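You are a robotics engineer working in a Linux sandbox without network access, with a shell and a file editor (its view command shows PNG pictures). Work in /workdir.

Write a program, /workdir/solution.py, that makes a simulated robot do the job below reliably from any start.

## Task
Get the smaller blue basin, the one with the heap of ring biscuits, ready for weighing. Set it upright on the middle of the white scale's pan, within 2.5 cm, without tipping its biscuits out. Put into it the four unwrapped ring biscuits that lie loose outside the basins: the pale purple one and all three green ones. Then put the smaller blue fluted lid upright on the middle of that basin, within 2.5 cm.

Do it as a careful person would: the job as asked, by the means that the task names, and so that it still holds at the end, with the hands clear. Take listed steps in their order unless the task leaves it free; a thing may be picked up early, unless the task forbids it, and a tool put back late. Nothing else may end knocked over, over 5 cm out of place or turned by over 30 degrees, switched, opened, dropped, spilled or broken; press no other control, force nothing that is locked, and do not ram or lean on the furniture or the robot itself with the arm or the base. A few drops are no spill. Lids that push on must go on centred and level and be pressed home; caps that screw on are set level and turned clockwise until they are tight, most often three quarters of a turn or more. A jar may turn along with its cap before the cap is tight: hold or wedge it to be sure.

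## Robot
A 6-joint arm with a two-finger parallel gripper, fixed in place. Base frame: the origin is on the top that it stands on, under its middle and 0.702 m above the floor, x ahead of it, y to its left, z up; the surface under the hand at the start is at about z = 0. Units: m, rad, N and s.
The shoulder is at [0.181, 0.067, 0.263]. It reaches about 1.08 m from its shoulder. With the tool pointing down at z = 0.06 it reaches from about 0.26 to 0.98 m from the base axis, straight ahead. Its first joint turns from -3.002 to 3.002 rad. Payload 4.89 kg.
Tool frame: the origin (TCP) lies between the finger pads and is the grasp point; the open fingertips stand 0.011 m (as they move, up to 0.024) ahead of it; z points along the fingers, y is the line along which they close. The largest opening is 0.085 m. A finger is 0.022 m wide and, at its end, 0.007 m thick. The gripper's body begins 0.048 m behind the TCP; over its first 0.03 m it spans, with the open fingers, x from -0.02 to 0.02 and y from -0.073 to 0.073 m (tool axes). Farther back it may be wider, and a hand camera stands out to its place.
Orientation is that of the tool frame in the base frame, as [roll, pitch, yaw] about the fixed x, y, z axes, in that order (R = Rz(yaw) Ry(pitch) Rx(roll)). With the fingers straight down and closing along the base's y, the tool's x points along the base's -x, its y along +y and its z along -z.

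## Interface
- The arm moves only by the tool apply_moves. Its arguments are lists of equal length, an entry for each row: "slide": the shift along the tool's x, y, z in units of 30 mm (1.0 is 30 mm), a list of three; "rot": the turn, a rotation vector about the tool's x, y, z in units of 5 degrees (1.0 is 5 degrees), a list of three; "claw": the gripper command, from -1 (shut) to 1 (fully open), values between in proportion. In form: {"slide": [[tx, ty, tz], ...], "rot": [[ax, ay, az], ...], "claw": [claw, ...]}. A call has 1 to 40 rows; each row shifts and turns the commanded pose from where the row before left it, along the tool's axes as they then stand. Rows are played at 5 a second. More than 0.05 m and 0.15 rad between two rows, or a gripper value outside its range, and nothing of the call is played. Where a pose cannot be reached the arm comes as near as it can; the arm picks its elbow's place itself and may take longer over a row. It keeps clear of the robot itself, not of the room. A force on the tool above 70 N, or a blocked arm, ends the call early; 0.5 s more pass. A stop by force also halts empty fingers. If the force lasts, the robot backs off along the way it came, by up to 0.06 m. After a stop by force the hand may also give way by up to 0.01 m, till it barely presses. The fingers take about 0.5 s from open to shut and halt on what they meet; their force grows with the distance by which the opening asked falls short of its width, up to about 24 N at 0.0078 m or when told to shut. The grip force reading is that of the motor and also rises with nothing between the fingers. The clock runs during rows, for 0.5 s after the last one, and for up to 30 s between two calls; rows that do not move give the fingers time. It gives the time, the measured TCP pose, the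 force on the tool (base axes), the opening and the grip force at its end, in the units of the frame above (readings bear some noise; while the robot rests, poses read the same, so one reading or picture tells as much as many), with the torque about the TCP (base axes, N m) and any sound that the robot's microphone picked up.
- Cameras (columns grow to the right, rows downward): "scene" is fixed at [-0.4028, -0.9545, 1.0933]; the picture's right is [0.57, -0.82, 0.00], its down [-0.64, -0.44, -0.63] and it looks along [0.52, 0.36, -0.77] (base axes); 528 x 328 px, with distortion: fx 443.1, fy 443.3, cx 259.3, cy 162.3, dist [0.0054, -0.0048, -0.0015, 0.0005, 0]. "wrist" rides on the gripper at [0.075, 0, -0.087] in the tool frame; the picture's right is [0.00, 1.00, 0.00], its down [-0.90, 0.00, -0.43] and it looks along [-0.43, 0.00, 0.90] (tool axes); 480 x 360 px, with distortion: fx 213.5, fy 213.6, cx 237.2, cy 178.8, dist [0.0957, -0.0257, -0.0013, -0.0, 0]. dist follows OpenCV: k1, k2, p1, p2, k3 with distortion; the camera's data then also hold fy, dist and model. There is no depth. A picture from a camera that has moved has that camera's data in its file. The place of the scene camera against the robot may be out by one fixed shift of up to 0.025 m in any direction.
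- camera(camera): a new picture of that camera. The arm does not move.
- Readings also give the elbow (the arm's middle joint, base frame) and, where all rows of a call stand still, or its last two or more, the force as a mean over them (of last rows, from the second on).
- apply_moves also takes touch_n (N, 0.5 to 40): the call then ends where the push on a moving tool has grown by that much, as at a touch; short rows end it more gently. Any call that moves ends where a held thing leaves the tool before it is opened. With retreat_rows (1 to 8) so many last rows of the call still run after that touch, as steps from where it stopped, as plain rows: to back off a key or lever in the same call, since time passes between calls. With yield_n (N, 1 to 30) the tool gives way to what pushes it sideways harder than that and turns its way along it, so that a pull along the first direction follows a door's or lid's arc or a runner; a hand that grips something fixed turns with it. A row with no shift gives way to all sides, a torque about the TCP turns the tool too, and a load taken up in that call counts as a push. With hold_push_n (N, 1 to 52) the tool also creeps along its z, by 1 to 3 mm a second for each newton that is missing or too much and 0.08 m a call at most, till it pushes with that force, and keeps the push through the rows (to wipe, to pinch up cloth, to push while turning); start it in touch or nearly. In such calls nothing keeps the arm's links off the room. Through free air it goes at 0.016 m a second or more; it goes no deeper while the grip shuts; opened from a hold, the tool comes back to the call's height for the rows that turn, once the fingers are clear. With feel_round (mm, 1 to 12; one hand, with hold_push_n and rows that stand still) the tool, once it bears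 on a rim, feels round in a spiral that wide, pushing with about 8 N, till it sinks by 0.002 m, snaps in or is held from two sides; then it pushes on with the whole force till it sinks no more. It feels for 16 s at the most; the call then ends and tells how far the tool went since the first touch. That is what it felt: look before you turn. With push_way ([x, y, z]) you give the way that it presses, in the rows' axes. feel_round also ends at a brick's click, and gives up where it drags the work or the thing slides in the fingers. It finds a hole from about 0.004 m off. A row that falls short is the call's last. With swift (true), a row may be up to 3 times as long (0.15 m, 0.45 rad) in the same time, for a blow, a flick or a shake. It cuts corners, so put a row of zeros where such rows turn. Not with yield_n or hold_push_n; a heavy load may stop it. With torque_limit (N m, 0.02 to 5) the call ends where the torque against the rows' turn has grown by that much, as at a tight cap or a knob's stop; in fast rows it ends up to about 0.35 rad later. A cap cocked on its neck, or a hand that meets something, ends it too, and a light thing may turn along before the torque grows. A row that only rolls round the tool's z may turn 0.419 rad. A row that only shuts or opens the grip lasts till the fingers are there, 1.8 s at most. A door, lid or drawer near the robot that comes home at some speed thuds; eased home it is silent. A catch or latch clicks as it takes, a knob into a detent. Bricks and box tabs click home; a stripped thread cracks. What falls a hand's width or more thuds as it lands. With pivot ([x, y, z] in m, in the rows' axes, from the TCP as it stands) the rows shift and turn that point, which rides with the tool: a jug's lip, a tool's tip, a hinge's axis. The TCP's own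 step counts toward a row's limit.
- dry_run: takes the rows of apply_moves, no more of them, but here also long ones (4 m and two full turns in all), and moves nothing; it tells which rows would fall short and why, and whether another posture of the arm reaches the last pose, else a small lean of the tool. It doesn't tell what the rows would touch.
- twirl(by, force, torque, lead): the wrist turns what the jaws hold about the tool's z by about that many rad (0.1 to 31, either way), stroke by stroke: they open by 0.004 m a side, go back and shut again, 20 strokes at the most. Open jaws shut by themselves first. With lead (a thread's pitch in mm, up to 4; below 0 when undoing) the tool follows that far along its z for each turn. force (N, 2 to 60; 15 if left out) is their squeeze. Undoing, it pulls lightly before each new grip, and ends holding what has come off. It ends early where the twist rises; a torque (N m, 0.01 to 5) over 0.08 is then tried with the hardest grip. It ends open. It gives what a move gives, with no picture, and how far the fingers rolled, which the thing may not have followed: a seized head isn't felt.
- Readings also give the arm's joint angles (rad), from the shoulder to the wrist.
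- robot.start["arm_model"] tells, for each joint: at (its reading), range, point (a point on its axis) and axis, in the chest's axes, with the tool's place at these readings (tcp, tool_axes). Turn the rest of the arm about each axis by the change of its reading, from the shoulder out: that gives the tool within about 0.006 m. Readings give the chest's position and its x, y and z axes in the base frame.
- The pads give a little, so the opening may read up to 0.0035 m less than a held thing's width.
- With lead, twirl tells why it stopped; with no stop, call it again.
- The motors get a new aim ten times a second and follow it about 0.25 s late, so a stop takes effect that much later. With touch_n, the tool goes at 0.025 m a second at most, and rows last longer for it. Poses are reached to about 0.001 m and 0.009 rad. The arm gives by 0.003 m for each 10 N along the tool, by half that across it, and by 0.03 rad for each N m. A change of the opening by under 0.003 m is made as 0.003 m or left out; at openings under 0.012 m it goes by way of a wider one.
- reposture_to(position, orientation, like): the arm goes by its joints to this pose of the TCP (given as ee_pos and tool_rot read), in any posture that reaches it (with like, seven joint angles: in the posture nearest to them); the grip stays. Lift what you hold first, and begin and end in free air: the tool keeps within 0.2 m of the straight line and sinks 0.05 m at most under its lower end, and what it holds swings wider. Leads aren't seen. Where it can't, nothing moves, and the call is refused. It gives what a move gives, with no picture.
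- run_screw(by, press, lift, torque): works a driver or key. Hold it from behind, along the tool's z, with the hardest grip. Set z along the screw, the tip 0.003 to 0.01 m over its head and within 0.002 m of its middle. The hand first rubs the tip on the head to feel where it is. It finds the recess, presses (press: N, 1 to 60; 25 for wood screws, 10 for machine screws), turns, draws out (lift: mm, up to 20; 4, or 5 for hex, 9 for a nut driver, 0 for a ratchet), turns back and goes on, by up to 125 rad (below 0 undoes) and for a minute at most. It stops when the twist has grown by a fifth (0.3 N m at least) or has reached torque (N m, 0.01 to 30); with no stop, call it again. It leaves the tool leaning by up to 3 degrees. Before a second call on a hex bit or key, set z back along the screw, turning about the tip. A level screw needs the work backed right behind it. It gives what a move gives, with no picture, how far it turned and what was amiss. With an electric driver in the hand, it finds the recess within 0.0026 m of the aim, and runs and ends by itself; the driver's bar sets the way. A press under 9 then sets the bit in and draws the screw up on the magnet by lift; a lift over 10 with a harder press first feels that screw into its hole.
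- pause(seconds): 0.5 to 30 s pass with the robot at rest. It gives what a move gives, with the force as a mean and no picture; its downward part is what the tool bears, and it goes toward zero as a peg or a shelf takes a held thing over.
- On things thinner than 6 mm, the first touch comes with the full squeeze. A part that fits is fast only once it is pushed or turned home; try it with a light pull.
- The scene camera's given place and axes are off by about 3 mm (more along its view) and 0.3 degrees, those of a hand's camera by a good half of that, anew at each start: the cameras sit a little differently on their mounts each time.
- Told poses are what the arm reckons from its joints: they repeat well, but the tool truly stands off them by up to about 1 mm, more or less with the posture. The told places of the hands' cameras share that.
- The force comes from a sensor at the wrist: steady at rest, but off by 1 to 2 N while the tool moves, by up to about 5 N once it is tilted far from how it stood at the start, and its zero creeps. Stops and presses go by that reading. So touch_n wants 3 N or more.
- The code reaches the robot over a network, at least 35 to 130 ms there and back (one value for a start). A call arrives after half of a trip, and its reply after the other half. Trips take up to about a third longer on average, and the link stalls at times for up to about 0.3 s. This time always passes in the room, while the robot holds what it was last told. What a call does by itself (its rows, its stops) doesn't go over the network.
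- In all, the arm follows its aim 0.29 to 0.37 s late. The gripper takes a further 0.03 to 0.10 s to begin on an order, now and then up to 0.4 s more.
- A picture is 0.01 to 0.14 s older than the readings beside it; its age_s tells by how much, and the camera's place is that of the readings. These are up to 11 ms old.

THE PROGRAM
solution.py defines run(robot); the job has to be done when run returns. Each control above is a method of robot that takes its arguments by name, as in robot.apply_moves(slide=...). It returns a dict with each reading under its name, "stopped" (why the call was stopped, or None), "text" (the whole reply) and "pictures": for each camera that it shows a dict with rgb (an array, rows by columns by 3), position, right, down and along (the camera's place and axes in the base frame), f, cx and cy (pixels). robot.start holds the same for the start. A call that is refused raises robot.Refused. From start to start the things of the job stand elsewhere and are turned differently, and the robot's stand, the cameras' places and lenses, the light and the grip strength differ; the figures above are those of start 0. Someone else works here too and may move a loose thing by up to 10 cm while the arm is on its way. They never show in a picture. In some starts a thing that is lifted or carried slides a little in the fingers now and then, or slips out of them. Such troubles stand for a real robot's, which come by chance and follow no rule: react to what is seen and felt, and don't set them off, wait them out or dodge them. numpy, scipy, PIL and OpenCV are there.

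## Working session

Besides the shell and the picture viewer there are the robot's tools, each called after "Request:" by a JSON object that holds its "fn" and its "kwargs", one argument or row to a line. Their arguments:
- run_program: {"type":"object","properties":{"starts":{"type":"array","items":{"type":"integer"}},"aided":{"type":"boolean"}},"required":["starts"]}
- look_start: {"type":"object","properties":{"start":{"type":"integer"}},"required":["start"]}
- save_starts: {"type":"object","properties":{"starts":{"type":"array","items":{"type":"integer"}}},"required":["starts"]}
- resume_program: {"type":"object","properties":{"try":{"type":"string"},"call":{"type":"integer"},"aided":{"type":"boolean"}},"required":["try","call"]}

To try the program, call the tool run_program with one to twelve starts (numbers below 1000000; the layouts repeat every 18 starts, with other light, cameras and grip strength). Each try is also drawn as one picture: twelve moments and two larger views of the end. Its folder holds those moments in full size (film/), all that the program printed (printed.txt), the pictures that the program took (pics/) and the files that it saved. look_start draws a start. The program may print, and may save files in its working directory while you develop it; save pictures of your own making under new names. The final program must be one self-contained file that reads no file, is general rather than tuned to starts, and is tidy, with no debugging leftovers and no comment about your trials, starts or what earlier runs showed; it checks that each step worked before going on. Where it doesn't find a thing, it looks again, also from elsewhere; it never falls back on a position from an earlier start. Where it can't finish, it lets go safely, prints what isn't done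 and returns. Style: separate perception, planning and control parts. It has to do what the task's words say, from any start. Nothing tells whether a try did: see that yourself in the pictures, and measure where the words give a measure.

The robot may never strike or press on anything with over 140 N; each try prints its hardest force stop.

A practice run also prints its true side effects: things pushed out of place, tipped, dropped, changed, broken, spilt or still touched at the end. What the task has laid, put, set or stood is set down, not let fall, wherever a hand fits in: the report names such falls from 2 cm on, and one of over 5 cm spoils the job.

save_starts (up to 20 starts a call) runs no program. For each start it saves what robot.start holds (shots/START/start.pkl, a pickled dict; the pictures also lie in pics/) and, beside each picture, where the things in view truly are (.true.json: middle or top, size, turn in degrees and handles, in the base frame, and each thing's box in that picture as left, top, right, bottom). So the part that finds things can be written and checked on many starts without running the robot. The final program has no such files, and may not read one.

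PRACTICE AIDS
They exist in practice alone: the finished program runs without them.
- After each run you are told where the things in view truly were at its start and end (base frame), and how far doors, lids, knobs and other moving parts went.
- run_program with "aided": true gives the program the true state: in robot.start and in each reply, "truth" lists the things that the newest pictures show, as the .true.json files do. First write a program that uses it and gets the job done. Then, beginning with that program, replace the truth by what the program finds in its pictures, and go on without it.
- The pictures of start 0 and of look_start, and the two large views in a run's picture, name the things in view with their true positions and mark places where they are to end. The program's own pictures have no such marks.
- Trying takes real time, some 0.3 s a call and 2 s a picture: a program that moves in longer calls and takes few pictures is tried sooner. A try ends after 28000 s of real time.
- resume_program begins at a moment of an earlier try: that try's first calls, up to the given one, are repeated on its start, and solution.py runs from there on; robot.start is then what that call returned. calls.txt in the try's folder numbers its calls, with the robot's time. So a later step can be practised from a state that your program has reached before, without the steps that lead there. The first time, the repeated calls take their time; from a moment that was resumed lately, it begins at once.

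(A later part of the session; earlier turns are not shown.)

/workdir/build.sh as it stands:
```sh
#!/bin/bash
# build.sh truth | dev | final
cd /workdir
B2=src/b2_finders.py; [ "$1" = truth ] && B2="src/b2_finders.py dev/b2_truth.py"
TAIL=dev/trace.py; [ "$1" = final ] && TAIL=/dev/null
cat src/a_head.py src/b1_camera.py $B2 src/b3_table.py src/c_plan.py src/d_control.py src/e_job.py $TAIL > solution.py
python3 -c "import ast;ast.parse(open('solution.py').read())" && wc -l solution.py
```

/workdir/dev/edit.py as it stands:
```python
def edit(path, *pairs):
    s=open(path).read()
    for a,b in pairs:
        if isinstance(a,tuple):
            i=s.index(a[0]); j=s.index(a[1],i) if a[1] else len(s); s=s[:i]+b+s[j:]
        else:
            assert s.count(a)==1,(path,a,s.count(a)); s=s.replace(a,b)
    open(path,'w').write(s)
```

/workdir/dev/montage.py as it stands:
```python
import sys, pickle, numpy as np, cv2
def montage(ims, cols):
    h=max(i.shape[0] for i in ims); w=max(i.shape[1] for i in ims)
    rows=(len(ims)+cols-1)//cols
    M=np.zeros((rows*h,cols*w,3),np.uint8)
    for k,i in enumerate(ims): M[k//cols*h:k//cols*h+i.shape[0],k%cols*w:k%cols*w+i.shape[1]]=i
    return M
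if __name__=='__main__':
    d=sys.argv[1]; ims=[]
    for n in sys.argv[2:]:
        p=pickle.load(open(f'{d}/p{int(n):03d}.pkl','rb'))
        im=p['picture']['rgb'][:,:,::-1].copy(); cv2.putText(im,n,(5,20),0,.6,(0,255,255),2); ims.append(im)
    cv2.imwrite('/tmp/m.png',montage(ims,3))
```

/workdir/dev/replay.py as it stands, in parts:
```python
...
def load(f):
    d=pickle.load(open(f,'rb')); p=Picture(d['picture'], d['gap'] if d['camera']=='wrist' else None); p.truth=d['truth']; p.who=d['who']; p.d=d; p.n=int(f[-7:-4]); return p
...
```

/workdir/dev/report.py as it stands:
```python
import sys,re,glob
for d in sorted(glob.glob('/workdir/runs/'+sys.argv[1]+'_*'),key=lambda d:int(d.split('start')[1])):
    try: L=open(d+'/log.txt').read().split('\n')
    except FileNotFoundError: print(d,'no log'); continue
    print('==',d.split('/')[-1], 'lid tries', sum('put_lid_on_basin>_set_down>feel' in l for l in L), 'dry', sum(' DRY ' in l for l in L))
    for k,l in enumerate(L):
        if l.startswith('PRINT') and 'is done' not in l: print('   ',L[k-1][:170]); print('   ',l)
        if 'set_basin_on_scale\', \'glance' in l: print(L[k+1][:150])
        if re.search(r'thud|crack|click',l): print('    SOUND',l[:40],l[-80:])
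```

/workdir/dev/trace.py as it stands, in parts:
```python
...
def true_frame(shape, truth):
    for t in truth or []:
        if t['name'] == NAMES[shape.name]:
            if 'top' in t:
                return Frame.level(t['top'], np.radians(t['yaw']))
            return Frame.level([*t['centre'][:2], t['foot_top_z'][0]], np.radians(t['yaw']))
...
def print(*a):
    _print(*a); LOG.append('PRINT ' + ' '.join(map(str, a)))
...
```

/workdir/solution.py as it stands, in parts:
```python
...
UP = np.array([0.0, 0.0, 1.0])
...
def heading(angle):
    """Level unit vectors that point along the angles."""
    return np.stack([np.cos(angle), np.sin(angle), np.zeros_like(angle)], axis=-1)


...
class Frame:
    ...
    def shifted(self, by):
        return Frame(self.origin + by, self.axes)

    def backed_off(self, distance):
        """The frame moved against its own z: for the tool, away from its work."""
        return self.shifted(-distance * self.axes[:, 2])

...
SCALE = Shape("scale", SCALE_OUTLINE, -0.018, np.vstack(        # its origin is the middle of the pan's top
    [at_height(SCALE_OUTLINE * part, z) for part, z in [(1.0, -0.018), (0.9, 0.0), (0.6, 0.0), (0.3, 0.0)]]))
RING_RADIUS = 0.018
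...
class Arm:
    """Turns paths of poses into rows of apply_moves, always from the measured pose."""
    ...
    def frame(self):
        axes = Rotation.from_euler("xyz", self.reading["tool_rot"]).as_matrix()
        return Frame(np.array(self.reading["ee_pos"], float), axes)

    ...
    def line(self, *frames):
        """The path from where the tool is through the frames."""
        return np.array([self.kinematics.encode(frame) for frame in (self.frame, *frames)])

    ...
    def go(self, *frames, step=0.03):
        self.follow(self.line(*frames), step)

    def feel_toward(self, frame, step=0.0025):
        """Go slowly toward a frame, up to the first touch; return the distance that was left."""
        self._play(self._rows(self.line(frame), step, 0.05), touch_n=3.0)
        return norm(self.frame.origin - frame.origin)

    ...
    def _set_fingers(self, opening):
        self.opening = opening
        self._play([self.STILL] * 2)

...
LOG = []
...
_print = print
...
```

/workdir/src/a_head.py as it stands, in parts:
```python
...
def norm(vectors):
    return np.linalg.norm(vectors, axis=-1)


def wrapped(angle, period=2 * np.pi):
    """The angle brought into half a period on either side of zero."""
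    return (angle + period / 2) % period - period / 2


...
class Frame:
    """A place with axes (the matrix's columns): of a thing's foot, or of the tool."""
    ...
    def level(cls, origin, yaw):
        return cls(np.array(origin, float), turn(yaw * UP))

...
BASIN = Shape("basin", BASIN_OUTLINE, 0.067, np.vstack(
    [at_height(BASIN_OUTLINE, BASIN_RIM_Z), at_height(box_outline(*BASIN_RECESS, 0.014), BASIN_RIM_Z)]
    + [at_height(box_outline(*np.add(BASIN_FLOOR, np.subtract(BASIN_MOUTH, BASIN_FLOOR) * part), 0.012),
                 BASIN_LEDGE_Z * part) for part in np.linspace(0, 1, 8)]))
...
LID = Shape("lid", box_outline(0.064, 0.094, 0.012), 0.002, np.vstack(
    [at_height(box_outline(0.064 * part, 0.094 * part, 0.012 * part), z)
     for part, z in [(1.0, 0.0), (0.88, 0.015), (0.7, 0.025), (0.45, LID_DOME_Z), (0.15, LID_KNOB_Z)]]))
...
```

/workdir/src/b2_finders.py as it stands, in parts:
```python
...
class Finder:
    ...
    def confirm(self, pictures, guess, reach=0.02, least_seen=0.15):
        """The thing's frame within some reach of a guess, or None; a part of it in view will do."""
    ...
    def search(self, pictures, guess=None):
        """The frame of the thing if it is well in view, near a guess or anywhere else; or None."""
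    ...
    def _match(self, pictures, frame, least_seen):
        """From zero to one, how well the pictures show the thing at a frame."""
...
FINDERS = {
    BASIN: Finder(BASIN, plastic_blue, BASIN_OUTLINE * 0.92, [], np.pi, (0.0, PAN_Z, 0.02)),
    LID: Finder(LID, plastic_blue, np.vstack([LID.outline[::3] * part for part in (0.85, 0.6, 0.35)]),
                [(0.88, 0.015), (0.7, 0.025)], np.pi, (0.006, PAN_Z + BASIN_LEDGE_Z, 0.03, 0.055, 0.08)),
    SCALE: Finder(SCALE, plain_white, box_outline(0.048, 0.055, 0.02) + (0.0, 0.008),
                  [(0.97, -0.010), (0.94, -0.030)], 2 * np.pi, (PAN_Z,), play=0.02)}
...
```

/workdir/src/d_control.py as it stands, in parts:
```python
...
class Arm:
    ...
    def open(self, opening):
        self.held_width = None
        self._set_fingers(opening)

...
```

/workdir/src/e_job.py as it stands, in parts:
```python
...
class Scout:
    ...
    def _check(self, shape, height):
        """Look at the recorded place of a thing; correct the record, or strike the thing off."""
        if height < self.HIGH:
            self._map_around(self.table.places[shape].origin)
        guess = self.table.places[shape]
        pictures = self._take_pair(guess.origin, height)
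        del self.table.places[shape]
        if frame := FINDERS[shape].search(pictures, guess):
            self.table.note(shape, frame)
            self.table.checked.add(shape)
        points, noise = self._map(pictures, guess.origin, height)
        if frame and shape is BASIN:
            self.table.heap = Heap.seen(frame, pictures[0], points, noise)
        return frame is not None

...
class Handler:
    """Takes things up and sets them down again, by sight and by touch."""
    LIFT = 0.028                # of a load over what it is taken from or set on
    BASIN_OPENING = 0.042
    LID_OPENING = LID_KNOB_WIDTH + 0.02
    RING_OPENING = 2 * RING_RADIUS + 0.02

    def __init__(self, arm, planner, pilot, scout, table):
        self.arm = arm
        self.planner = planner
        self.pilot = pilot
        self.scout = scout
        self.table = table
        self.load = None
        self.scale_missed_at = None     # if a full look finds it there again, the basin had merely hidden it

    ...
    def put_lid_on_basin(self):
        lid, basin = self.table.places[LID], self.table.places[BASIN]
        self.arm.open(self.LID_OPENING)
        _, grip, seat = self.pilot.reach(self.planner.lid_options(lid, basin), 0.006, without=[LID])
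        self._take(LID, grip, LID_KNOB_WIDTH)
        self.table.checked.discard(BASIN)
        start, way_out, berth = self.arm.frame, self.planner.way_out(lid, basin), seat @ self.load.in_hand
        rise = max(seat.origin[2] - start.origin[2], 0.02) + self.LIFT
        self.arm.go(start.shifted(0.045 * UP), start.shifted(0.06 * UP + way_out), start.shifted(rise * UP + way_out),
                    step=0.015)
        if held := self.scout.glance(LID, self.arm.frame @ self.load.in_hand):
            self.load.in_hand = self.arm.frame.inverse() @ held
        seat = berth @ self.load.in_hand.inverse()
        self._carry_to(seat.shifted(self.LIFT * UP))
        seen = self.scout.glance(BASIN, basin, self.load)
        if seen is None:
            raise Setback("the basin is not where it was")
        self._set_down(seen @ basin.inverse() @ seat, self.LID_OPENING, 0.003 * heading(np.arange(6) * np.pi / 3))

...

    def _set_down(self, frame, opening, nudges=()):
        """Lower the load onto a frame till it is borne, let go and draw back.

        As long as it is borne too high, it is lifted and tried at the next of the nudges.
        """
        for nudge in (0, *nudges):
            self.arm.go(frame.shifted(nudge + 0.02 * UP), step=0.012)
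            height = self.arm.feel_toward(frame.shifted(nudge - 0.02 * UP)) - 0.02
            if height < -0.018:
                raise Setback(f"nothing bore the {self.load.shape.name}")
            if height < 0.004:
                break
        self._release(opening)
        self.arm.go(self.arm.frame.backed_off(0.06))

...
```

```bash
cd /workdir && cat >> dev/report.py <<'E'
    # truth of the rings at the last look into the basin, and gaps while carrying
    import pickle, numpy as np
    best=0
    for f in sorted(glob.glob(d+'/p*.pkl'))[-14:]:
        T=pickle.load(open(f,'rb'))['truth'] or []
        b=[t for t in T if t['name']=='small serving basin']
        if b: best=max(best,sum(t['name']=='ring biscuit' and np.linalg.norm(np.subtract(t['centre'],b[0]['centre'])[:2])<0.09 and t['centre'][2]>0.045 for t in T))
    gaps=[float(re.search(r'gap=([\d.]+)',l).group(1)) for l in L if 'grip_gently' in l]
    sq=[float(re.search(r'sq=([\d.]+)',l).group(1)) for l in L if 'grip_gently' in l]
    print('    rings seen in basin',best,'grips',gaps,sq)
E
python3 dev/report.py 015; tail -45 runs/015_start23/log.txt | grep -v picture | cut -c1-190
```

```text
== 015_start15 lid tries 1 dry 14
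   confirm scale (0.5s): [ 0.1234 -0.7583  0.043 ] yaw 16.2 tilt 0.0 match 0.97 err [-0.6  6.7  0. ] dyaw 0.2
    rings seen in basin 13 grips [0.0363, 0.036, 0.0345, 0.0327, 0.0369] [7.4, 7.2, 0.0, 9.1, 7.6]
== 015_start20 lid tries 1 dry 0
   confirm scale (0.5s): [ 0.1955 -0.8367  0.043 ] yaw 16.1 tilt 0.0 match 0.97 err [ 0.5 -0.7 -0. ] dyaw 0.1
    rings seen in basin 13 grips [0.0372, 0.0369, 0.0359, 0.0336, 0.0333] [5.4, 5.4, 3.8, 0.0, 5.2]
== 015_start21 lid tries 1 dry 4
   confirm scale (0.5s): [ 0.1949 -0.8339  0.043 ] yaw 16.3 tilt 0.0 match 0.99 err [-0.1  2.1  0. ] dyaw 0.3
    rings seen in basin 13 grips [0.0369, 0.0369, 0.0372, 0.0345, 0.0333] [8.5, 8.7, 9.0, 0.1, 8.1]
== 015_start22 lid tries 1 dry 0
   confirm scale (0.5s): [ 0.1971 -0.8335  0.043 ] yaw 16.2 tilt 0.0 match 0.94 err [2.1 2.5 0. ] dyaw 0.2
    rings seen in basin 13 grips [0.0364, 0.034, 0.034, 0.0367, 0.0367] [3.2, 0.8, 5.7, 3.8, 5.1]
== 015_start23 lid tries 7 dry 2
   confirm scale (0.5s): [ 0.1959 -0.8317  0.043 ] yaw 16.3 tilt 0.0 match 0.98 err [ 0.9  4.3 -0. ] dyaw 0.3
    rings seen in basin 13 grips [0.0335, 0.0333, 0.0365, 0.0367, 0.0367] [0.1, 5.1, 5.8, 7.9, 5.7]
== 015_start24 lid tries 1 dry 0
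   confirm scale (0.5s): [ 0.6784 -0.449   0.043 ] yaw 61.4 tilt 0.0 match 0.95 err [-0.6  4.   0. ] dyaw 0.4
    rings seen in basin 13 grips [0.0373, 0.034, 0.0336, 0.0361, 0.0368] [9.0, 0.1, 7.1, 6.1, 6.2]
== 015_start27 lid tries 1 dry 0
   confirm scale (0.4s): [ 0.1569 -0.7995  0.043 ] yaw 15.8 tilt 0.0 match 0.94 err [-3.1  0.5  0. ] dyaw -0.2
    rings seen in basin 13 grips [0.0363, 0.0339, 0.0339, 0.0372, 0.0369] [7.9, 0.2, 12.6, 11.7, 11.7]
== 015_start28 lid tries 1 dry 48
   confirm scale (0.4s): [ 0.1272 -0.8307  0.043 ] yaw 16.4 tilt 0.0 match 0.88 err [3.2 5.3 0. ] dyaw 0.4
    rings seen in basin 13 grips [0.0373, 0.0343, 0.0337, 0.0363, 0.037] [7.9, 0.0, 7.6, 6.2, 8.5]
== 015_start29 lid tries 1 dry 0
   confirm scale (0.7s): [ 0.1268 -0.764   0.043 ] yaw 16.3 tilt 0.0 match 0.94 err [ 2.8  1.  -0. ] dyaw 0.3
    rings seen in basin 13 grips [0.0356, 0.0344, 0.0337, 0.0367, 0.0367] [3.8, 0.1, 6.0, 8.1, 6.3]
== 015_start31 lid tries 1 dry 0
   confirm scale (0.4s): [ 0.161  -0.7973  0.043 ] yaw 16.2 tilt 0.0 match 0.93 err [1.  2.7 0. ] dyaw 0.2
    rings seen in basin 13 grips [0.034, 0.0335, 0.0372, 0.0369, 0.0369] [0.0, 9.7, 11.9, 11.2, 8.5]
== 015_start32 lid tries 1 dry 0
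   confirm scale (0.6s): [ 0.1934 -0.8352  0.043 ] yaw 20.1 tilt 0.0 match 0.95 err [-1.6  0.8 -0. ] dyaw 4.1
    rings seen in basin 13 grips [0.0369, 0.0363, 0.0345, 0.0327, 0.036] [7.2, 6.7, 0.0, 7.3, 4.4]
== 015_start34 lid tries 1 dry 0
   confirm scale (0.6s): [ 0.1253 -0.7613  0.043 ] yaw 16.3 tilt 0.0 match 0.91 err [ 1.3  3.7 -0. ] dyaw 0.3
    rings seen in basin 13 grips [0.0356, 0.0364, 0.0346, 0.0335, 0.0367] [6.6, 8.1, 0.1, 8.2, 5.7]
   confirm lid (0.4s): [ 0.3719 -0.7633  0.0046] yaw 131.8 tilt 0.0 match 0.92 err [ 0.9  2.7 -1.4] dyaw -0.2
   search lid (0.5s): [ 0.3719 -0.7633  0.0046] yaw 131.8 tilt 0.0 match 0.92 err [ 0.9  2.7 -1.4] dyaw -0.2
185 t=290.2 _work_a_round>put_lid_on_basin>open rows=2 p=[0.3059, -0.7728, 0.1715] rpy=[180.0, -12.0, 21.0] F=[-0.7, -0.5, -0.3] T=[0.06, -0.12, 0.01] gap=0.0445 sq=0.1  
187 t=294.9 put_lid_on_basin>reach>follow rows=19 p=[0.3721, -0.7629, 0.1176] rpy=[180.0, -0.0, 132.0] F=[0.6, -0.4, 1.2] T=[0.03, 0.09, 0.02] gap=0.0445 sq=0.2  
   confirm lid (0.3s): [ 0.3704 -0.7645  0.0042] yaw 131.9 tilt 0.0 match 0.91 err [-0.6  1.5 -1.8] dyaw -0.1
189 t=296.8 _take>go>follow rows=4 p=[0.3698, -0.764, 0.0865] rpy=[180.0, -0.0, 131.0] F=[0.2, -0.5, 1.0] T=[0.06, 0.01, 0.02] gap=0.0445 sq=0.1  
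190 t=299.1 put_lid_on_basin>_take>feel_toward rows=8 p=[0.3704, -0.7646, 0.0568] rpy=[-180.0, 0.0, 132.0] F=[0.4, -0.3, 0.4] T=[0.04, 0.03, 0.02] gap=0.0445 sq=0.0  
191 t=300.5 put_lid_on_basin>_take>grip_firmly rows=2 p=[0.3706, -0.7651, 0.0576] rpy=[-180.0, 1.0, 132.0] F=[0.1, -1.0, 2.9] T=[0.16, 0.06, -0.03] gap=0.0265 sq=29.8  
192 t=303.4 put_lid_on_basin>go>follow rows=11 p=[0.3818, -0.7606, 0.1838] rpy=[-180.0, 0.0, 132.0] F=[0.6, -0.4, -0.9] T=[0.04, 0.07, -0.01] gap=0.0265 sq=29.4  
   confirm lid (0.3s): [ 0.3812 -0.7604  0.1309] yaw 132.0 tilt 0.0 match 0.80 err [ 0.2  1.6 -1.1] dyaw -0.0
195 t=306.3 reach>carry>follow rows=7 p=[0.3048, -0.7917, 0.1938] rpy=[180.0, 0.0, 158.0] F=[1.1, -0.3, 0.3] T=[0.06, 0.14, 0.01] gap=0.0265 sq=29.9  
196 t=308.7 reach>carry>follow rows=8 p=[0.1958, -0.8369, 0.1852] rpy=[180.0, 0.0, -164.0] F=[0.6, 0.4, 0.2] T=[-0.06, 0.07, 0.01] gap=0.0265 sq=29.6  
   confirm basin (0.3s): [ 0.1928 -0.8384  0.0428] yaw -164.0 tilt 0.0 match 0.95 err [-0.2 -0.4 -0.2] dyaw 0.0
198 t=310.6 _set_down>go>follow rows=4 p=[0.1931, -0.8371, 0.1766] rpy=[-180.0, 0.0, -164.0] F=[0.4, -0.3, 0.6] T=[0.03, 0.04, 0.01] gap=0.0265 sq=29.4  
199 t=312.8 put_lid_on_basin>_set_down>feel_toward rows=16 p=[0.1933, -0.8368, 0.1624] rpy=[180.0, 0.0, -164.0] F=[0.2, 0.0, 0.8] T=[0.04, 0.05, 0.03] gap=0.0265 sq=30.2 stopped in row 8: th
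200 t=314.3 _set_down>go>follow rows=4 p=[0.1958, -0.8383, 0.1768] rpy=[-180.0, 0.0, -164.0] F=[0.5, 0.2, -0.8] T=[-0.04, 0.07, -0.02] gap=0.0265 sq=29.1  
201 t=316.5 put_lid_on_basin>_set_down>feel_toward rows=17 p=[0.1965, -0.8386, 0.1624] rpy=[-180.0, 1.0, -164.0] F=[0.4, -0.8, 1.9] T=[0.08, 0.06, 0.01] gap=0.0265 sq=29.2 stopped in row 8: 
202 t=318.1 _set_down>go>follow rows=4 p=[0.1943, -0.8346, 0.1763] rpy=[-180.0, 0.0, -164.0] F=[0.6, 0.1, -0.6] T=[-0.03, 0.08, -0.01] gap=0.0265 sq=29.8  
203 t=320.3 put_lid_on_basin>_set_down>feel_toward rows=16 p=[0.1945, -0.835, 0.1624] rpy=[180.0, 0.0, -164.0] F=[0.4, -0.2, 1.2] T=[0.07, 0.05, 0.02] gap=0.0265 sq=29.4 stopped in row 8: th
204 t=321.8 _set_down>go>follow rows=4 p=[0.1919, -0.8352, 0.1765] rpy=[-180.0, 0.0, -164.0] F=[0.5, -0.3, -0.4] T=[0.03, 0.06, -0.02] gap=0.0265 sq=29.5  
205 t=324.0 put_lid_on_basin>_set_down>feel_toward rows=16 p=[0.1919, -0.8352, 0.1627] rpy=[-180.0, 0.0, -164.0] F=[1.0, -0.1, 1.2] T=[0.1, 0.08, 0.0] gap=0.0265 sq=30.1 stopped in row 8: th
206 t=325.5 _set_down>go>follow rows=4 p=[0.1903, -0.838, 0.1772] rpy=[-180.0, 0.0, -164.0] F=[0.4, 0.6, -0.2] T=[-0.09, 0.06, -0.01] gap=0.0265 sq=29.2  
207 t=327.8 put_lid_on_basin>_set_down>feel_toward rows=17 p=[0.1905, -0.8381, 0.1624] rpy=[180.0, 1.0, -163.0] F=[0.7, -0.4, 0.4] T=[0.05, 0.09, 0.01] gap=0.0265 sq=30.1 stopped in row 8: t
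208 t=329.3 _set_down>go>follow rows=4 p=[0.1923, -0.8405, 0.1771] rpy=[-180.0, 0.0, -164.0] F=[0.9, 0.3, -0.6] T=[-0.05, 0.13, -0.01] gap=0.0265 sq=29.4  
209 t=331.6 put_lid_on_basin>_set_down>feel_toward rows=17 p=[0.1922, -0.8409, 0.1618] rpy=[-180.0, 0.0, -164.0] F=[0.4, 0.0, 1.3] T=[-0.06, -0.01, 0.03] gap=0.0265 sq=29.4 stopped in row 9:
210 t=333.1 _set_down>go>follow rows=4 p=[0.1944, -0.84, 0.1767] rpy=[180.0, 1.0, -164.0] F=[0.8, -0.2, -0.7] T=[0.02, 0.1, -0.02] gap=0.0265 sq=29.7  
211 t=335.4 put_lid_on_basin>_set_down>feel_toward rows=17 p=[0.1943, -0.8403, 0.1623] rpy=[180.0, 1.0, -164.0] F=[0.1, 0.2, 1.3] T=[-0.03, -0.05, 0.02] gap=0.0265 sq=30.0 stopped in row 9: 
212 t=336.8 _set_down>_release>open rows=2 p=[0.1943, -0.8403, 0.1623] rpy=[180.0, 1.0, -164.0] F=[0.2, 0.3, 0.6] T=[-0.04, 0.02, 0.0] gap=0.046 sq=0.1  
213 t=338.5 _set_down>go>follow rows=5 p=[0.1943, -0.8403, 0.2221] rpy=[180.0, 1.0, -164.0] F=[0.6, 0.1, -0.2] T=[-0.02, 0.09, -0.01] gap=0.046 sq=0.0  
215 t=340.4 _take_pair>reach>follow rows=5 p=[0.2522, -0.848, 0.2115] rpy=[-180.0, -13.0, -171.0] F=[0.3, 0.2, 0.9] T=[-0.05, 0.01, 0.02] gap=0.046 sq=0.0  
217 t=342.0 _take_pair>go>follow rows=4 p=[0.2458, -0.8071, 0.2122] rpy=[-180.0, -13.0, -171.0] F=[1.0, -0.6, 0.6] T=[0.08, 0.11, -0.02] gap=0.046 sq=0.2  
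   confirm basin (0.4s): [ 0.1939 -0.8379  0.0432] yaw -163.9 tilt 0.0 match 0.88 err [0.9 0.1 1.2] dyaw 0.1
   search basin (0.4s): [ 0.1939 -0.8379  0.0432] yaw -163.9 tilt 0.0 match 0.88 err [0.9 0.1 1.2] dyaw 0.1
220 t=344.6 _take_pair>reach>follow rows=5 p=[0.2142, -0.8167, 0.2893] rpy=[180.0, -3.0, -171.0] F=[1.1, 0.7, 0.4] T=[-0.09, 0.15, -0.01] gap=0.046 sq=0.1  
222 t=346.3 _take_pair>go>follow rows=4 p=[0.2201, -0.8577, 0.2892] rpy=[-180.0, -2.0, -171.0] F=[-0.1, 0.3, 0.1] T=[-0.06, 0.0, 0.0] gap=0.046 sq=0.1  
   confirm lid (0.4s): [ 0.1887 -0.8372  0.1072] yaw -167.0 tilt 0.0 match 0.83 err [-5.3  3.8 -2.8] dyaw 1.0
   search lid (0.5s): [ 0.1887 -0.8372  0.1072] yaw -167.0 tilt 0.0 match 0.83 err [-5.3  3.8 -2.8] dyaw 1.0
PRINT The job is done.
```

```bash
cd /workdir && python3 - <<'E'
import pickle
for n in (193,197,216):
    d=pickle.load(open(f'runs/015_start23/p{n}.pkl','rb'))
    print(n,[(t['name'],t['centre'],t['yaw'],t.get('foot_top_z')) for t in d['truth'] if t['name'] in('small fluted lid','small serving basin')], d['ee_pos'],d['tool_rot'][2]*57.296)
for s,ns in ((32,None),):
    pass
E
grep -nE "scale \(|basin \(|set_basin" runs/015_start32/log.txt | cut -c1-175 | sed -n 1,40p; python3 dev/montage.py runs/015_start23 188 193 197
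```

```text
193 [('small serving basin', [0.193, -0.838, 0.077], -164.0, [0.043, 0.111]), ('small fluted lid', [0.381, -0.762, 0.154], 132.0, [0.132, 0.175])] [0.3818, -0.7606, 0.1838] 132.124576
197 [('small serving basin', [0.193, -0.838, 0.077], -164.0, [0.043, 0.111]), ('small fluted lid', [0.195, -0.838, 0.155], -168.0, [0.133, 0.177])] [0.1958, -0.8369, 0.1852] -163.694672
216 [('small serving basin', [0.193, -0.838, 0.077], -164.0, [0.042, 0.111]), ('small fluted lid', [0.194, -0.841, 0.132], -168.0, [0.11, 0.154])] [0.2522, -0.848, 0.2115] -171.085856
2:   search scale (5.4s): [ 0.1787 -0.8419  0.043 ] yaw 15.6 tilt 0.0 match 0.96 err [-16.3  -5.9  -0. ] dyaw -0.4
3:   search basin (2.8s): [ 3.952e-01 -4.537e-01 -4.000e-04] yaw 135.1 tilt 0.0 match 0.93 err [-18.8 -11.7  -0.4] dyaw 0.1
11:   confirm scale (0.7s): [ 0.1904 -0.8377  0.043 ] yaw 16.9 tilt 0.0 match 0.97 err [-4.6 -1.7 -0. ] dyaw 0.9
12:   search scale (0.8s): [ 0.1904 -0.8377  0.043 ] yaw 16.9 tilt 0.0 match 0.97 err [-4.6 -1.7 -0. ] dyaw 0.9
20:   confirm basin (0.7s): [ 0.4107 -0.4425  0.0014] yaw 135.1 tilt 0.0 match 0.96 err [-3.3 -0.5  1.4] dyaw 0.1
21:   search basin (0.8s): [ 0.4107 -0.4425  0.0014] yaw 135.1 tilt 0.0 match 0.96 err [-3.3 -0.5  1.4] dyaw 0.1
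48:   confirm basin (0.7s): [ 0.413  -0.4418  0.0019] yaw 135.1 tilt 0.0 match 0.90 err [-1.   0.2  1.9] dyaw 0.1
49:   search basin (0.7s): [ 0.413  -0.4418  0.0019] yaw 135.1 tilt 0.0 match 0.90 err [-1.   0.2  1.9] dyaw 0.1
50:34 t=56.5 _work_a_round>set_basin_on_scale>open rows=2 p=[0.4288, -0.4979, 0.1699] rpy=[180.0, -13.0, 128.0] F=[0.4, -0.2, 0.4] T=[0.0, 0.05, 0.0] gap=0.042 sq=0.1  
51:36 t=60.8 set_basin_on_scale>reach>follow rows=17 p=[0.4824, -0.5096, 0.1053] rpy=[-145.0, 0.0, 45.0] F=[0.0, 0.3, 1.7] T=[-0.13, -0.11, 0.01] gap=0.042 sq=0.1  
53:   confirm basin (0.5s): [ 0.4163 -0.4408  0.0014] yaw 135.1 tilt 0.0 match 0.96 err [2.3 1.2 1.4] dyaw 0.1
55:39 t=65.2 set_basin_on_scale>_take>feel_toward rows=8 p=[0.4608, -0.4847, 0.0561] rpy=[-145.0, -0.0, 45.0] F=[0.5, -0.4, 1.2] T=[-0.01, -0.04, 0.01] gap=0.042 sq=0.1  
56:40 t=66.4 set_basin_on_scale>_take>grip_firmly rows=2 p=[0.4607, -0.4847, 0.0558] rpy=[-145.0, -0.0, 45.0] F=[0.3, -0.3, 1.5] T=[-0.07, -0.1, -0.01] gap=0.0147 sq=37.0  
57:41 t=68.1 set_basin_on_scale>carry>follow rows=5 p=[0.4606, -0.4847, 0.0841] rpy=[-145.0, -0.0, 45.0] F=[0.7, 0.3, 0.3] T=[-0.2, -0.07, 0.04] gap=0.0147 sq=36.7  
61:46 picture wrist ['set_basin_on_scale', 'glance', 'picture']
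62:   confirm scale (0.6s): [ 0.1934 -0.8352  0.043 ] yaw 20.1 tilt 0.0 match 0.95 err [-1.6  0.8 -0. ] dyaw 4.1
64:48 t=81.6 set_basin_on_scale>_set_down>feel_toward rows=16 p=[0.2504, -0.8198, 0.0983] rpy=[-145.0, -0.0, 107.0] F=[-0.6, 0.5, 3.4] T=[0.06, -0.24, 0.11] gap=0.0147 sq=36.5
71:   confirm basin (0.7s): [ 0.1882 -0.8401  0.0435] yaw -162.8 tilt 0.0 match 0.89 err [0.2 0.9 0.5] dyaw 0.2
72:   search basin (0.8s): [ 0.1882 -0.8401  0.0435] yaw -162.8 tilt 0.0 match 0.89 err [0.2 0.9 0.5] dyaw 0.2
90:   confirm basin (0.5s): [ 0.1902 -0.8395  0.0437] yaw -163.0 tilt 0.0 match 0.81 err [2.2 1.5 0.7] dyaw -0.0
99:   confirm basin (0.5s): [ 0.1904 -0.8408  0.0443] yaw -162.6 tilt 0.0 match 0.91 err [2.4 0.2 1.3] dyaw 0.4
100:   search basin (0.6s): [ 0.1904 -0.8408  0.0443] yaw -162.6 tilt 0.0 match 0.91 err [2.4 0.2 1.3] dyaw 0.4
120:   confirm basin (0.5s): [ 0.1905 -0.8399  0.044 ] yaw -163.0 tilt 0.0 match 0.92 err [2.5 1.1 1. ] dyaw 0.0
129:   confirm basin (0.6s): [ 0.1905 -0.8408  0.0443] yaw -162.7 tilt 0.0 match 0.91 err [2.5 0.2 1.3] dyaw 0.3
130:   search basin (0.7s): [ 0.1905 -0.8408  0.0443] yaw -162.7 tilt 0.0 match 0.91 err [2.5 0.2 1.3] dyaw 0.3
149:   confirm basin (0.6s): [ 0.1906 -0.8395  0.0436] yaw -163.2 tilt 0.0 match 0.95 err [2.6 1.5 0.6] dyaw -0.2
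158:   confirm basin (0.6s): [ 0.1904 -0.8409  0.0444] yaw -162.7 tilt 0.0 match 0.92 err [2.4 0.1 1.4] dyaw 0.3
159:   search basin (0.7s): [ 0.1904 -0.8409  0.0444] yaw -162.7 tilt 0.0 match 0.92 err [2.4 0.1 1.4] dyaw 0.3
178:   confirm basin (0.5s): [ 0.1915 -0.84    0.0435] yaw -163.1 tilt 0.0 match 0.91 err [3.5 1.  0.5] dyaw -0.1
187:   confirm basin (0.5s): [ 0.1909 -0.8432  0.0444] yaw -162.9 tilt 0.0 match 0.92 err [ 1.9 -0.2  1.4] dyaw 0.1
188:   search basin (0.5s): [ 0.1909 -0.8432  0.0444] yaw -162.9 tilt 0.0 match 0.92 err [ 1.9 -0.2  1.4] dyaw 0.1
208:   confirm basin (0.5s): [ 0.1871 -0.8461  0.0442] yaw -162.7 tilt 0.0 match 0.90 err [-0.9 -2.1  1.2] dyaw 0.3
217:   confirm basin (0.4s): [ 0.1875 -0.8459  0.0446] yaw -162.6 tilt 0.0 match 0.88 err [-0.5 -1.9  1.6] dyaw 0.4
218:   search basin (0.5s): [ 0.1875 -0.8459  0.0446] yaw -162.6 tilt 0.0 match 0.88 err [-0.5 -1.9  1.6] dyaw 0.4
```

View /tmp/m.png

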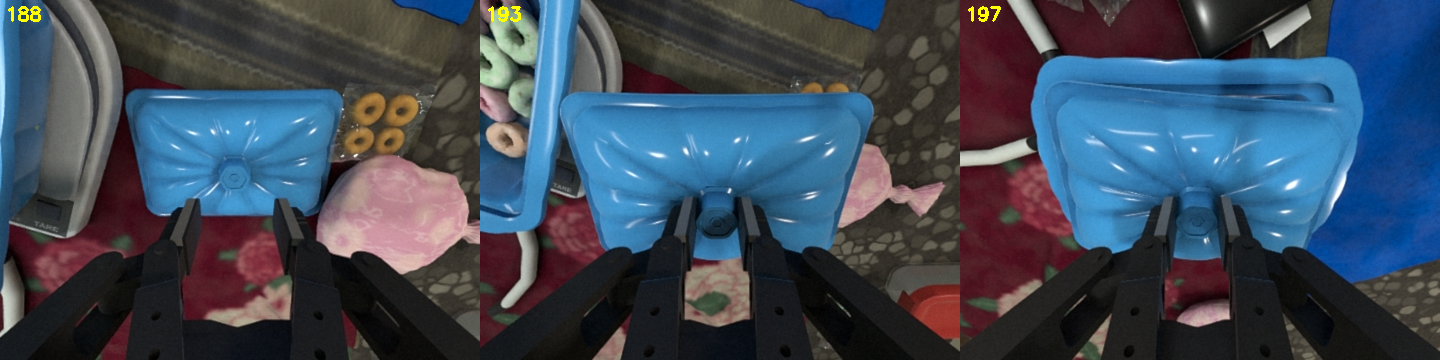

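```bash
cd /workdir && cat > dev/test_lid_hand.py <<'E'
import sys,time; sys.path.insert(0,'/workdir/dev')
from data import *
rng=np.random.default_rng(0)
F=FINDERS[LID]
for d in sorted(glob.glob('/workdir/runs/'+sys.argv[1])):
  for f in sorted(glob.glob(d+'/p*.pkl'))[-12:]:
    p=load(f)
    if p.who[:2]!=['put_lid_on_basin','glance'] or not p.truth: continue
    t=true_frame(LID,p.truth); b=true_frame(BASIN,p.truth)
    if t is None or b is None: continue
    over=norm((t.origin-b.origin)[:2])<0.03
    out=[]
    for k in range(3 if over else 1):
        near=t@Frame.level([*rng.normal(0,0.001,2),0],rng.normal(0,0.08*over))
        r=F.confirm([p],near)
        out.append(f"{np.round(1000*(r.origin-t.origin),1)} {np.degrees(wrapped(r.yaw-t.yaw)):.1f} t{np.degrees(r.tilt):.0f} m{F._match([p],r,0):.2f}" if r else 'None')
    print(p.name,'over' if over else 'free',*out)
E
python3 dev/test_lid_hand.py '01[35]*'
```

```text
013_start1/p176 free [ 1.   0.8 -1. ] -0.2 t0 m0.88
013_start1/p180 over [ 0.4  2.1 -0.5] 0.3 t0 m0.87 [2.3 2.8 0.5] -2.0 t0 m0.81 [ 0.4  2.1 -0.5] 0.3 t0 m0.87
013_start15/p193 free [-3.6  1.9  2.9] -0.5 t0 m0.87
013_start15/p197 over [-4.4  0.4  1.5] -0.5 t0 m0.81 [-4.4 -0.9  3.4] -0.5 t0 m0.82 [-4.4 -0.8  3.2] -0.5 t0 m0.83
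013_start7/p196 free [-0.6 -2.8  1.9] 0.1 t0 m0.85
013_start7/p200 over [-2.6  0.6  2.5] -0.2 t0 m0.79 [-2.7  0.6  2.6] -0.2 t0 m0.80 [-2.2  0.3  1.8] -0.2 t0 m0.78
013_start8/p186 free [0.  1.6 0. ] -0.4 t0 m0.84
013_start8/p190 over [-3.5  0.3  3.2] 3.9 t0 m0.76 [-0.6 -2.2  4.1] 0.2 t0 m0.79 [-6.3 -1.3  4.6] -5.6 t0 m0.68
015_start15/p191 free [-3.7  2.4  2.3] -0.5 t0 m0.88
015_start15/p195 over [-8.9 -2.   4.2] -0.6 t0 m0.81 [-9.4 -0.6  5.6] -0.6 t0 m0.76 [-4.8  2.7  2.8] -0.7 t0 m0.83
015_start20/p182 free [ 1.5 -0.2 -0.3] 0.0 t0 m0.85
015_start20/p186 over [ 1.3 -1.5  2.8] 0.0 t0 m0.74 [-0.  -1.5  2.9] 1.4 t0 m0.74 [ 1.2 -1.4  2.6] 0.2 t0 m0.73
015_start21/p190 free [-1.2 -0.5  2.6] -0.2 t0 m0.78
015_start21/p194 over [-1.3  1.7  1.2] 1.6 t0 m0.83 [ 0.  -0.1  2.1] 0.0 t0 m0.85 [-1.   2.7  2.7] -1.1 t0 m0.81
015_start22/p186 free [-0.   1.9  0.3] 0.1 t0 m0.82
015_start22/p190 over [-5.1  1.4  4.6] 0.2 t0 m0.78 [-5.1  1.1  4.7] 0.2 t0 m0.78 [-2.2 -1.1  3.8] 2.3 t0 m0.71
015_start23/p193 free [ 0.1  1.6 -1.1] -0.0 t0 m0.80
015_start23/p197 over [-4.4 -2.2  5.8] 4.2 t0 m0.73 [-0.8  2.8  2.5] 0.5 t0 m0.75 [-0.5  2.6  2.1] -0.1 t0 m0.77
015_start24/p181 free [-0.1  1.3  2. ] -0.1 t0 m0.83
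015_start24/p185 over [-1.4  0.9  3.2] 1.7 t0 m0.83 [-2.8 -0.2  4.3] 3.2 t0 m0.76 [-1.5  0.2  3.7] 2.0 t0 m0.84
015_start27/p187 free [-0.6 -0.5  3.3] -0.1 t0 m0.85
015_start27/p191 over [-0.6  0.7  3.5] 0.1 t0 m0.82 [-0.7  0.8  3.6] 0.3 t0 m0.82 [-0.9  2.6  1.7] 0.4 t0 m0.80
015_start28/p229 free [-0.4  3.2  5.5] -0.0 t0 m0.86
015_start28/p233 over [-3.  -0.7  2.1] 2.7 t3 m0.79 [-2.8 -0.3  2.6] 0.5 t0 m0.81 [-3.   0.2  3.2] 0.5 t0 m0.77
015_start29/p176 free [ 1.3 -1.   0.8] -0.2 t0 m0.90
015_start29/p180 over [ 0.6 -1.1  3.3] 0.7 t0 m0.80 [ 0.7 -0.3  1.3] -1.6 t0 m0.85 [ 0.5 -0.5  1.5] -1.9 t0 m0.84
015_start31/p176 free [0.5 0.7 0.3] -0.0 t0 m0.86
015_start31/p180 over [ 0.4 -1.   2.2] 0.3 t0 m0.76 [-5.4  3.1  5. ] 0.8 t0 m0.75 [-1.7  0.4  4. ] -6.2 t0 m0.64
015_start32/p181 free [-0.2 -1.   0.5] 0.3 t0 m0.82
015_start32/p185 over [-0.4  0.5  1.9] 0.2 t0 m0.81 [-5.6 -2.4  2.1] 0.4 t0 m0.78 [-0.4  2.   0.5] -0.5 t0 m0.83
015_start34/p177 free [-0.4  0.9  0.6] -0.2 t0 m0.79
015_start34/p181 over [-0.2 -2.1  3.6] 0.4 t0 m0.75 [-0.1 -2.3  3.6] 0.3 t0 m0.75 [-7.4  1.4  3.1] 0.3 t0 m0.74
```

```bash
cd /workdir && python3 - <<'E'
import sys; sys.path.insert(0,'dev')
from edit import edit
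edit('src/e_job.py',
('''self.LID_OPENING, 0.003 * heading(np.arange(6) * np.pi / 3))''','''self.LID_OPENING, self.LID_TWISTS)'''),
('''    RING_OPENING = 2 * RING_RADIUS + 0.02
''','''    RING_OPENING = 2 * RING_RADIUS + 0.02
    LID_TWISTS = np.radians([0, 2.5, -2.5, 5, -5, 7.5, -7.5, 10, -10, 0])      # its round knob may turn in the fingers
'''),
(('''    def _set_down(''','''            if height < -0.018'''),'''    def _set_down(self, frame, opening, twists=(0.0,)):
        """Lower the load onto a frame till it is borne, let go and draw back.

        As long as it is borne too high, it is lifted and tried with the next of the twists.
        """
        for twist in twists:
            twisted = frame @ Frame.level(np.zeros(3), twist)
            self.arm.go(twisted.shifted(0.02 * UP), step=0.012)
            height = self.arm.feel_toward(twisted.shifted(-0.02 * UP)) - 0.02
'''))
E
cat > dev/faults.py <<'E'


# ---- fault injection (development only) ----
_run2 = run
def run(robot):
    rng = np.random.default_rng(int(np.asarray(robot.start['pictures']['wrist']['rgb']).sum()))
    KINDS = FAULT_KINDS
    plan = {k: True for k in rng.choice(KINDS, min(FAULT_COUNT, len(KINDS)), replace=False)}
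    ring_no = {'slip': rng.integers(4), 'move': rng.integers(4)}; count = Counter()
    _print('faults', [str(k) for k in plan])
    def away():
        return rng.uniform(0.03, 0.1) * heading(np.array(rng.uniform(0, 6.28)))
    def fire(kind, text=''):
        if plan.get(kind):
            plan[kind] = False; LOG.append(f'PRINT FAULT {kind} {text}'); return True
    sb, tr, pl, carry = Handler.set_basin_on_scale, Handler.take_ring, Handler.put_lid_on_basin, Arm.carry
    def shift(self, shape, kind):
        d = away()
        if fire(kind, np.round(d, 3)): self.table.places[shape] = self.table.places[shape].shifted(d)
    def set_basin_on_scale(self):
        shift(self, BASIN, 'move_basin'); shift(self, SCALE, 'move_scale'); sb(self)
    def take_ring(self, ring):
        count['ring'] += 1; d = away()
        if count['ring'] > ring_no['move'] and fire('move_ring', np.round(d, 3)): ring.frame = ring.frame.shifted(d)
        tr(self, ring)
    def put_lid_on_basin(self):
        shift(self, LID, 'move_lid'); pl(self)
    def carry_(self, path, step):
        w = self.held_width; kind = 'slip_basin' if w < 0.02 else 'slip_lid' if w < 0.03 else 'slip_ring'
        if len(path) > 4 and plan.get(kind) and (kind != 'slip_ring' or count['ring'] > ring_no['slip']):
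            k = int(rng.integers(2, len(path) + 1)); carry(self, path[:k], step)
            fire(kind, f'{k}/{len(path)} at {np.round(self.frame.origin,3)}')
            asked, self.held_width = self.opening, None
            self._set_fingers(w + 0.012); self._set_fingers(w + 0.012)
            if kind == 'slip_basin': self.go(self.frame.backed_off(0.02))
            self.held_width = w; self._set_fingers(asked)
            return carry(self, np.vstack([self.line(), path[k - 1:]]), step)
        carry(self, path, step)
    Handler.set_basin_on_scale, Handler.take_ring, Handler.put_lid_on_basin, Arm.carry = set_basin_on_scale, take_ring, put_lid_on_basin, carry_
    _run2(robot)
E
cat > faults.sh <<'E'
#!/bin/bash
# faults.sh COUNT kind...
cd /workdir; n=$1; shift; ./build.sh dev; cat dev/faults.py >> solution.py
echo "FAULT_COUNT = $n; FAULT_KINDS = '$*'.split()" >> solution.py
E
chmod +x faults.sh; ./faults.sh 3 move_basin move_scale move_ring move_lid slip_ring slip_lid
```

```text
1705 solution.py
```

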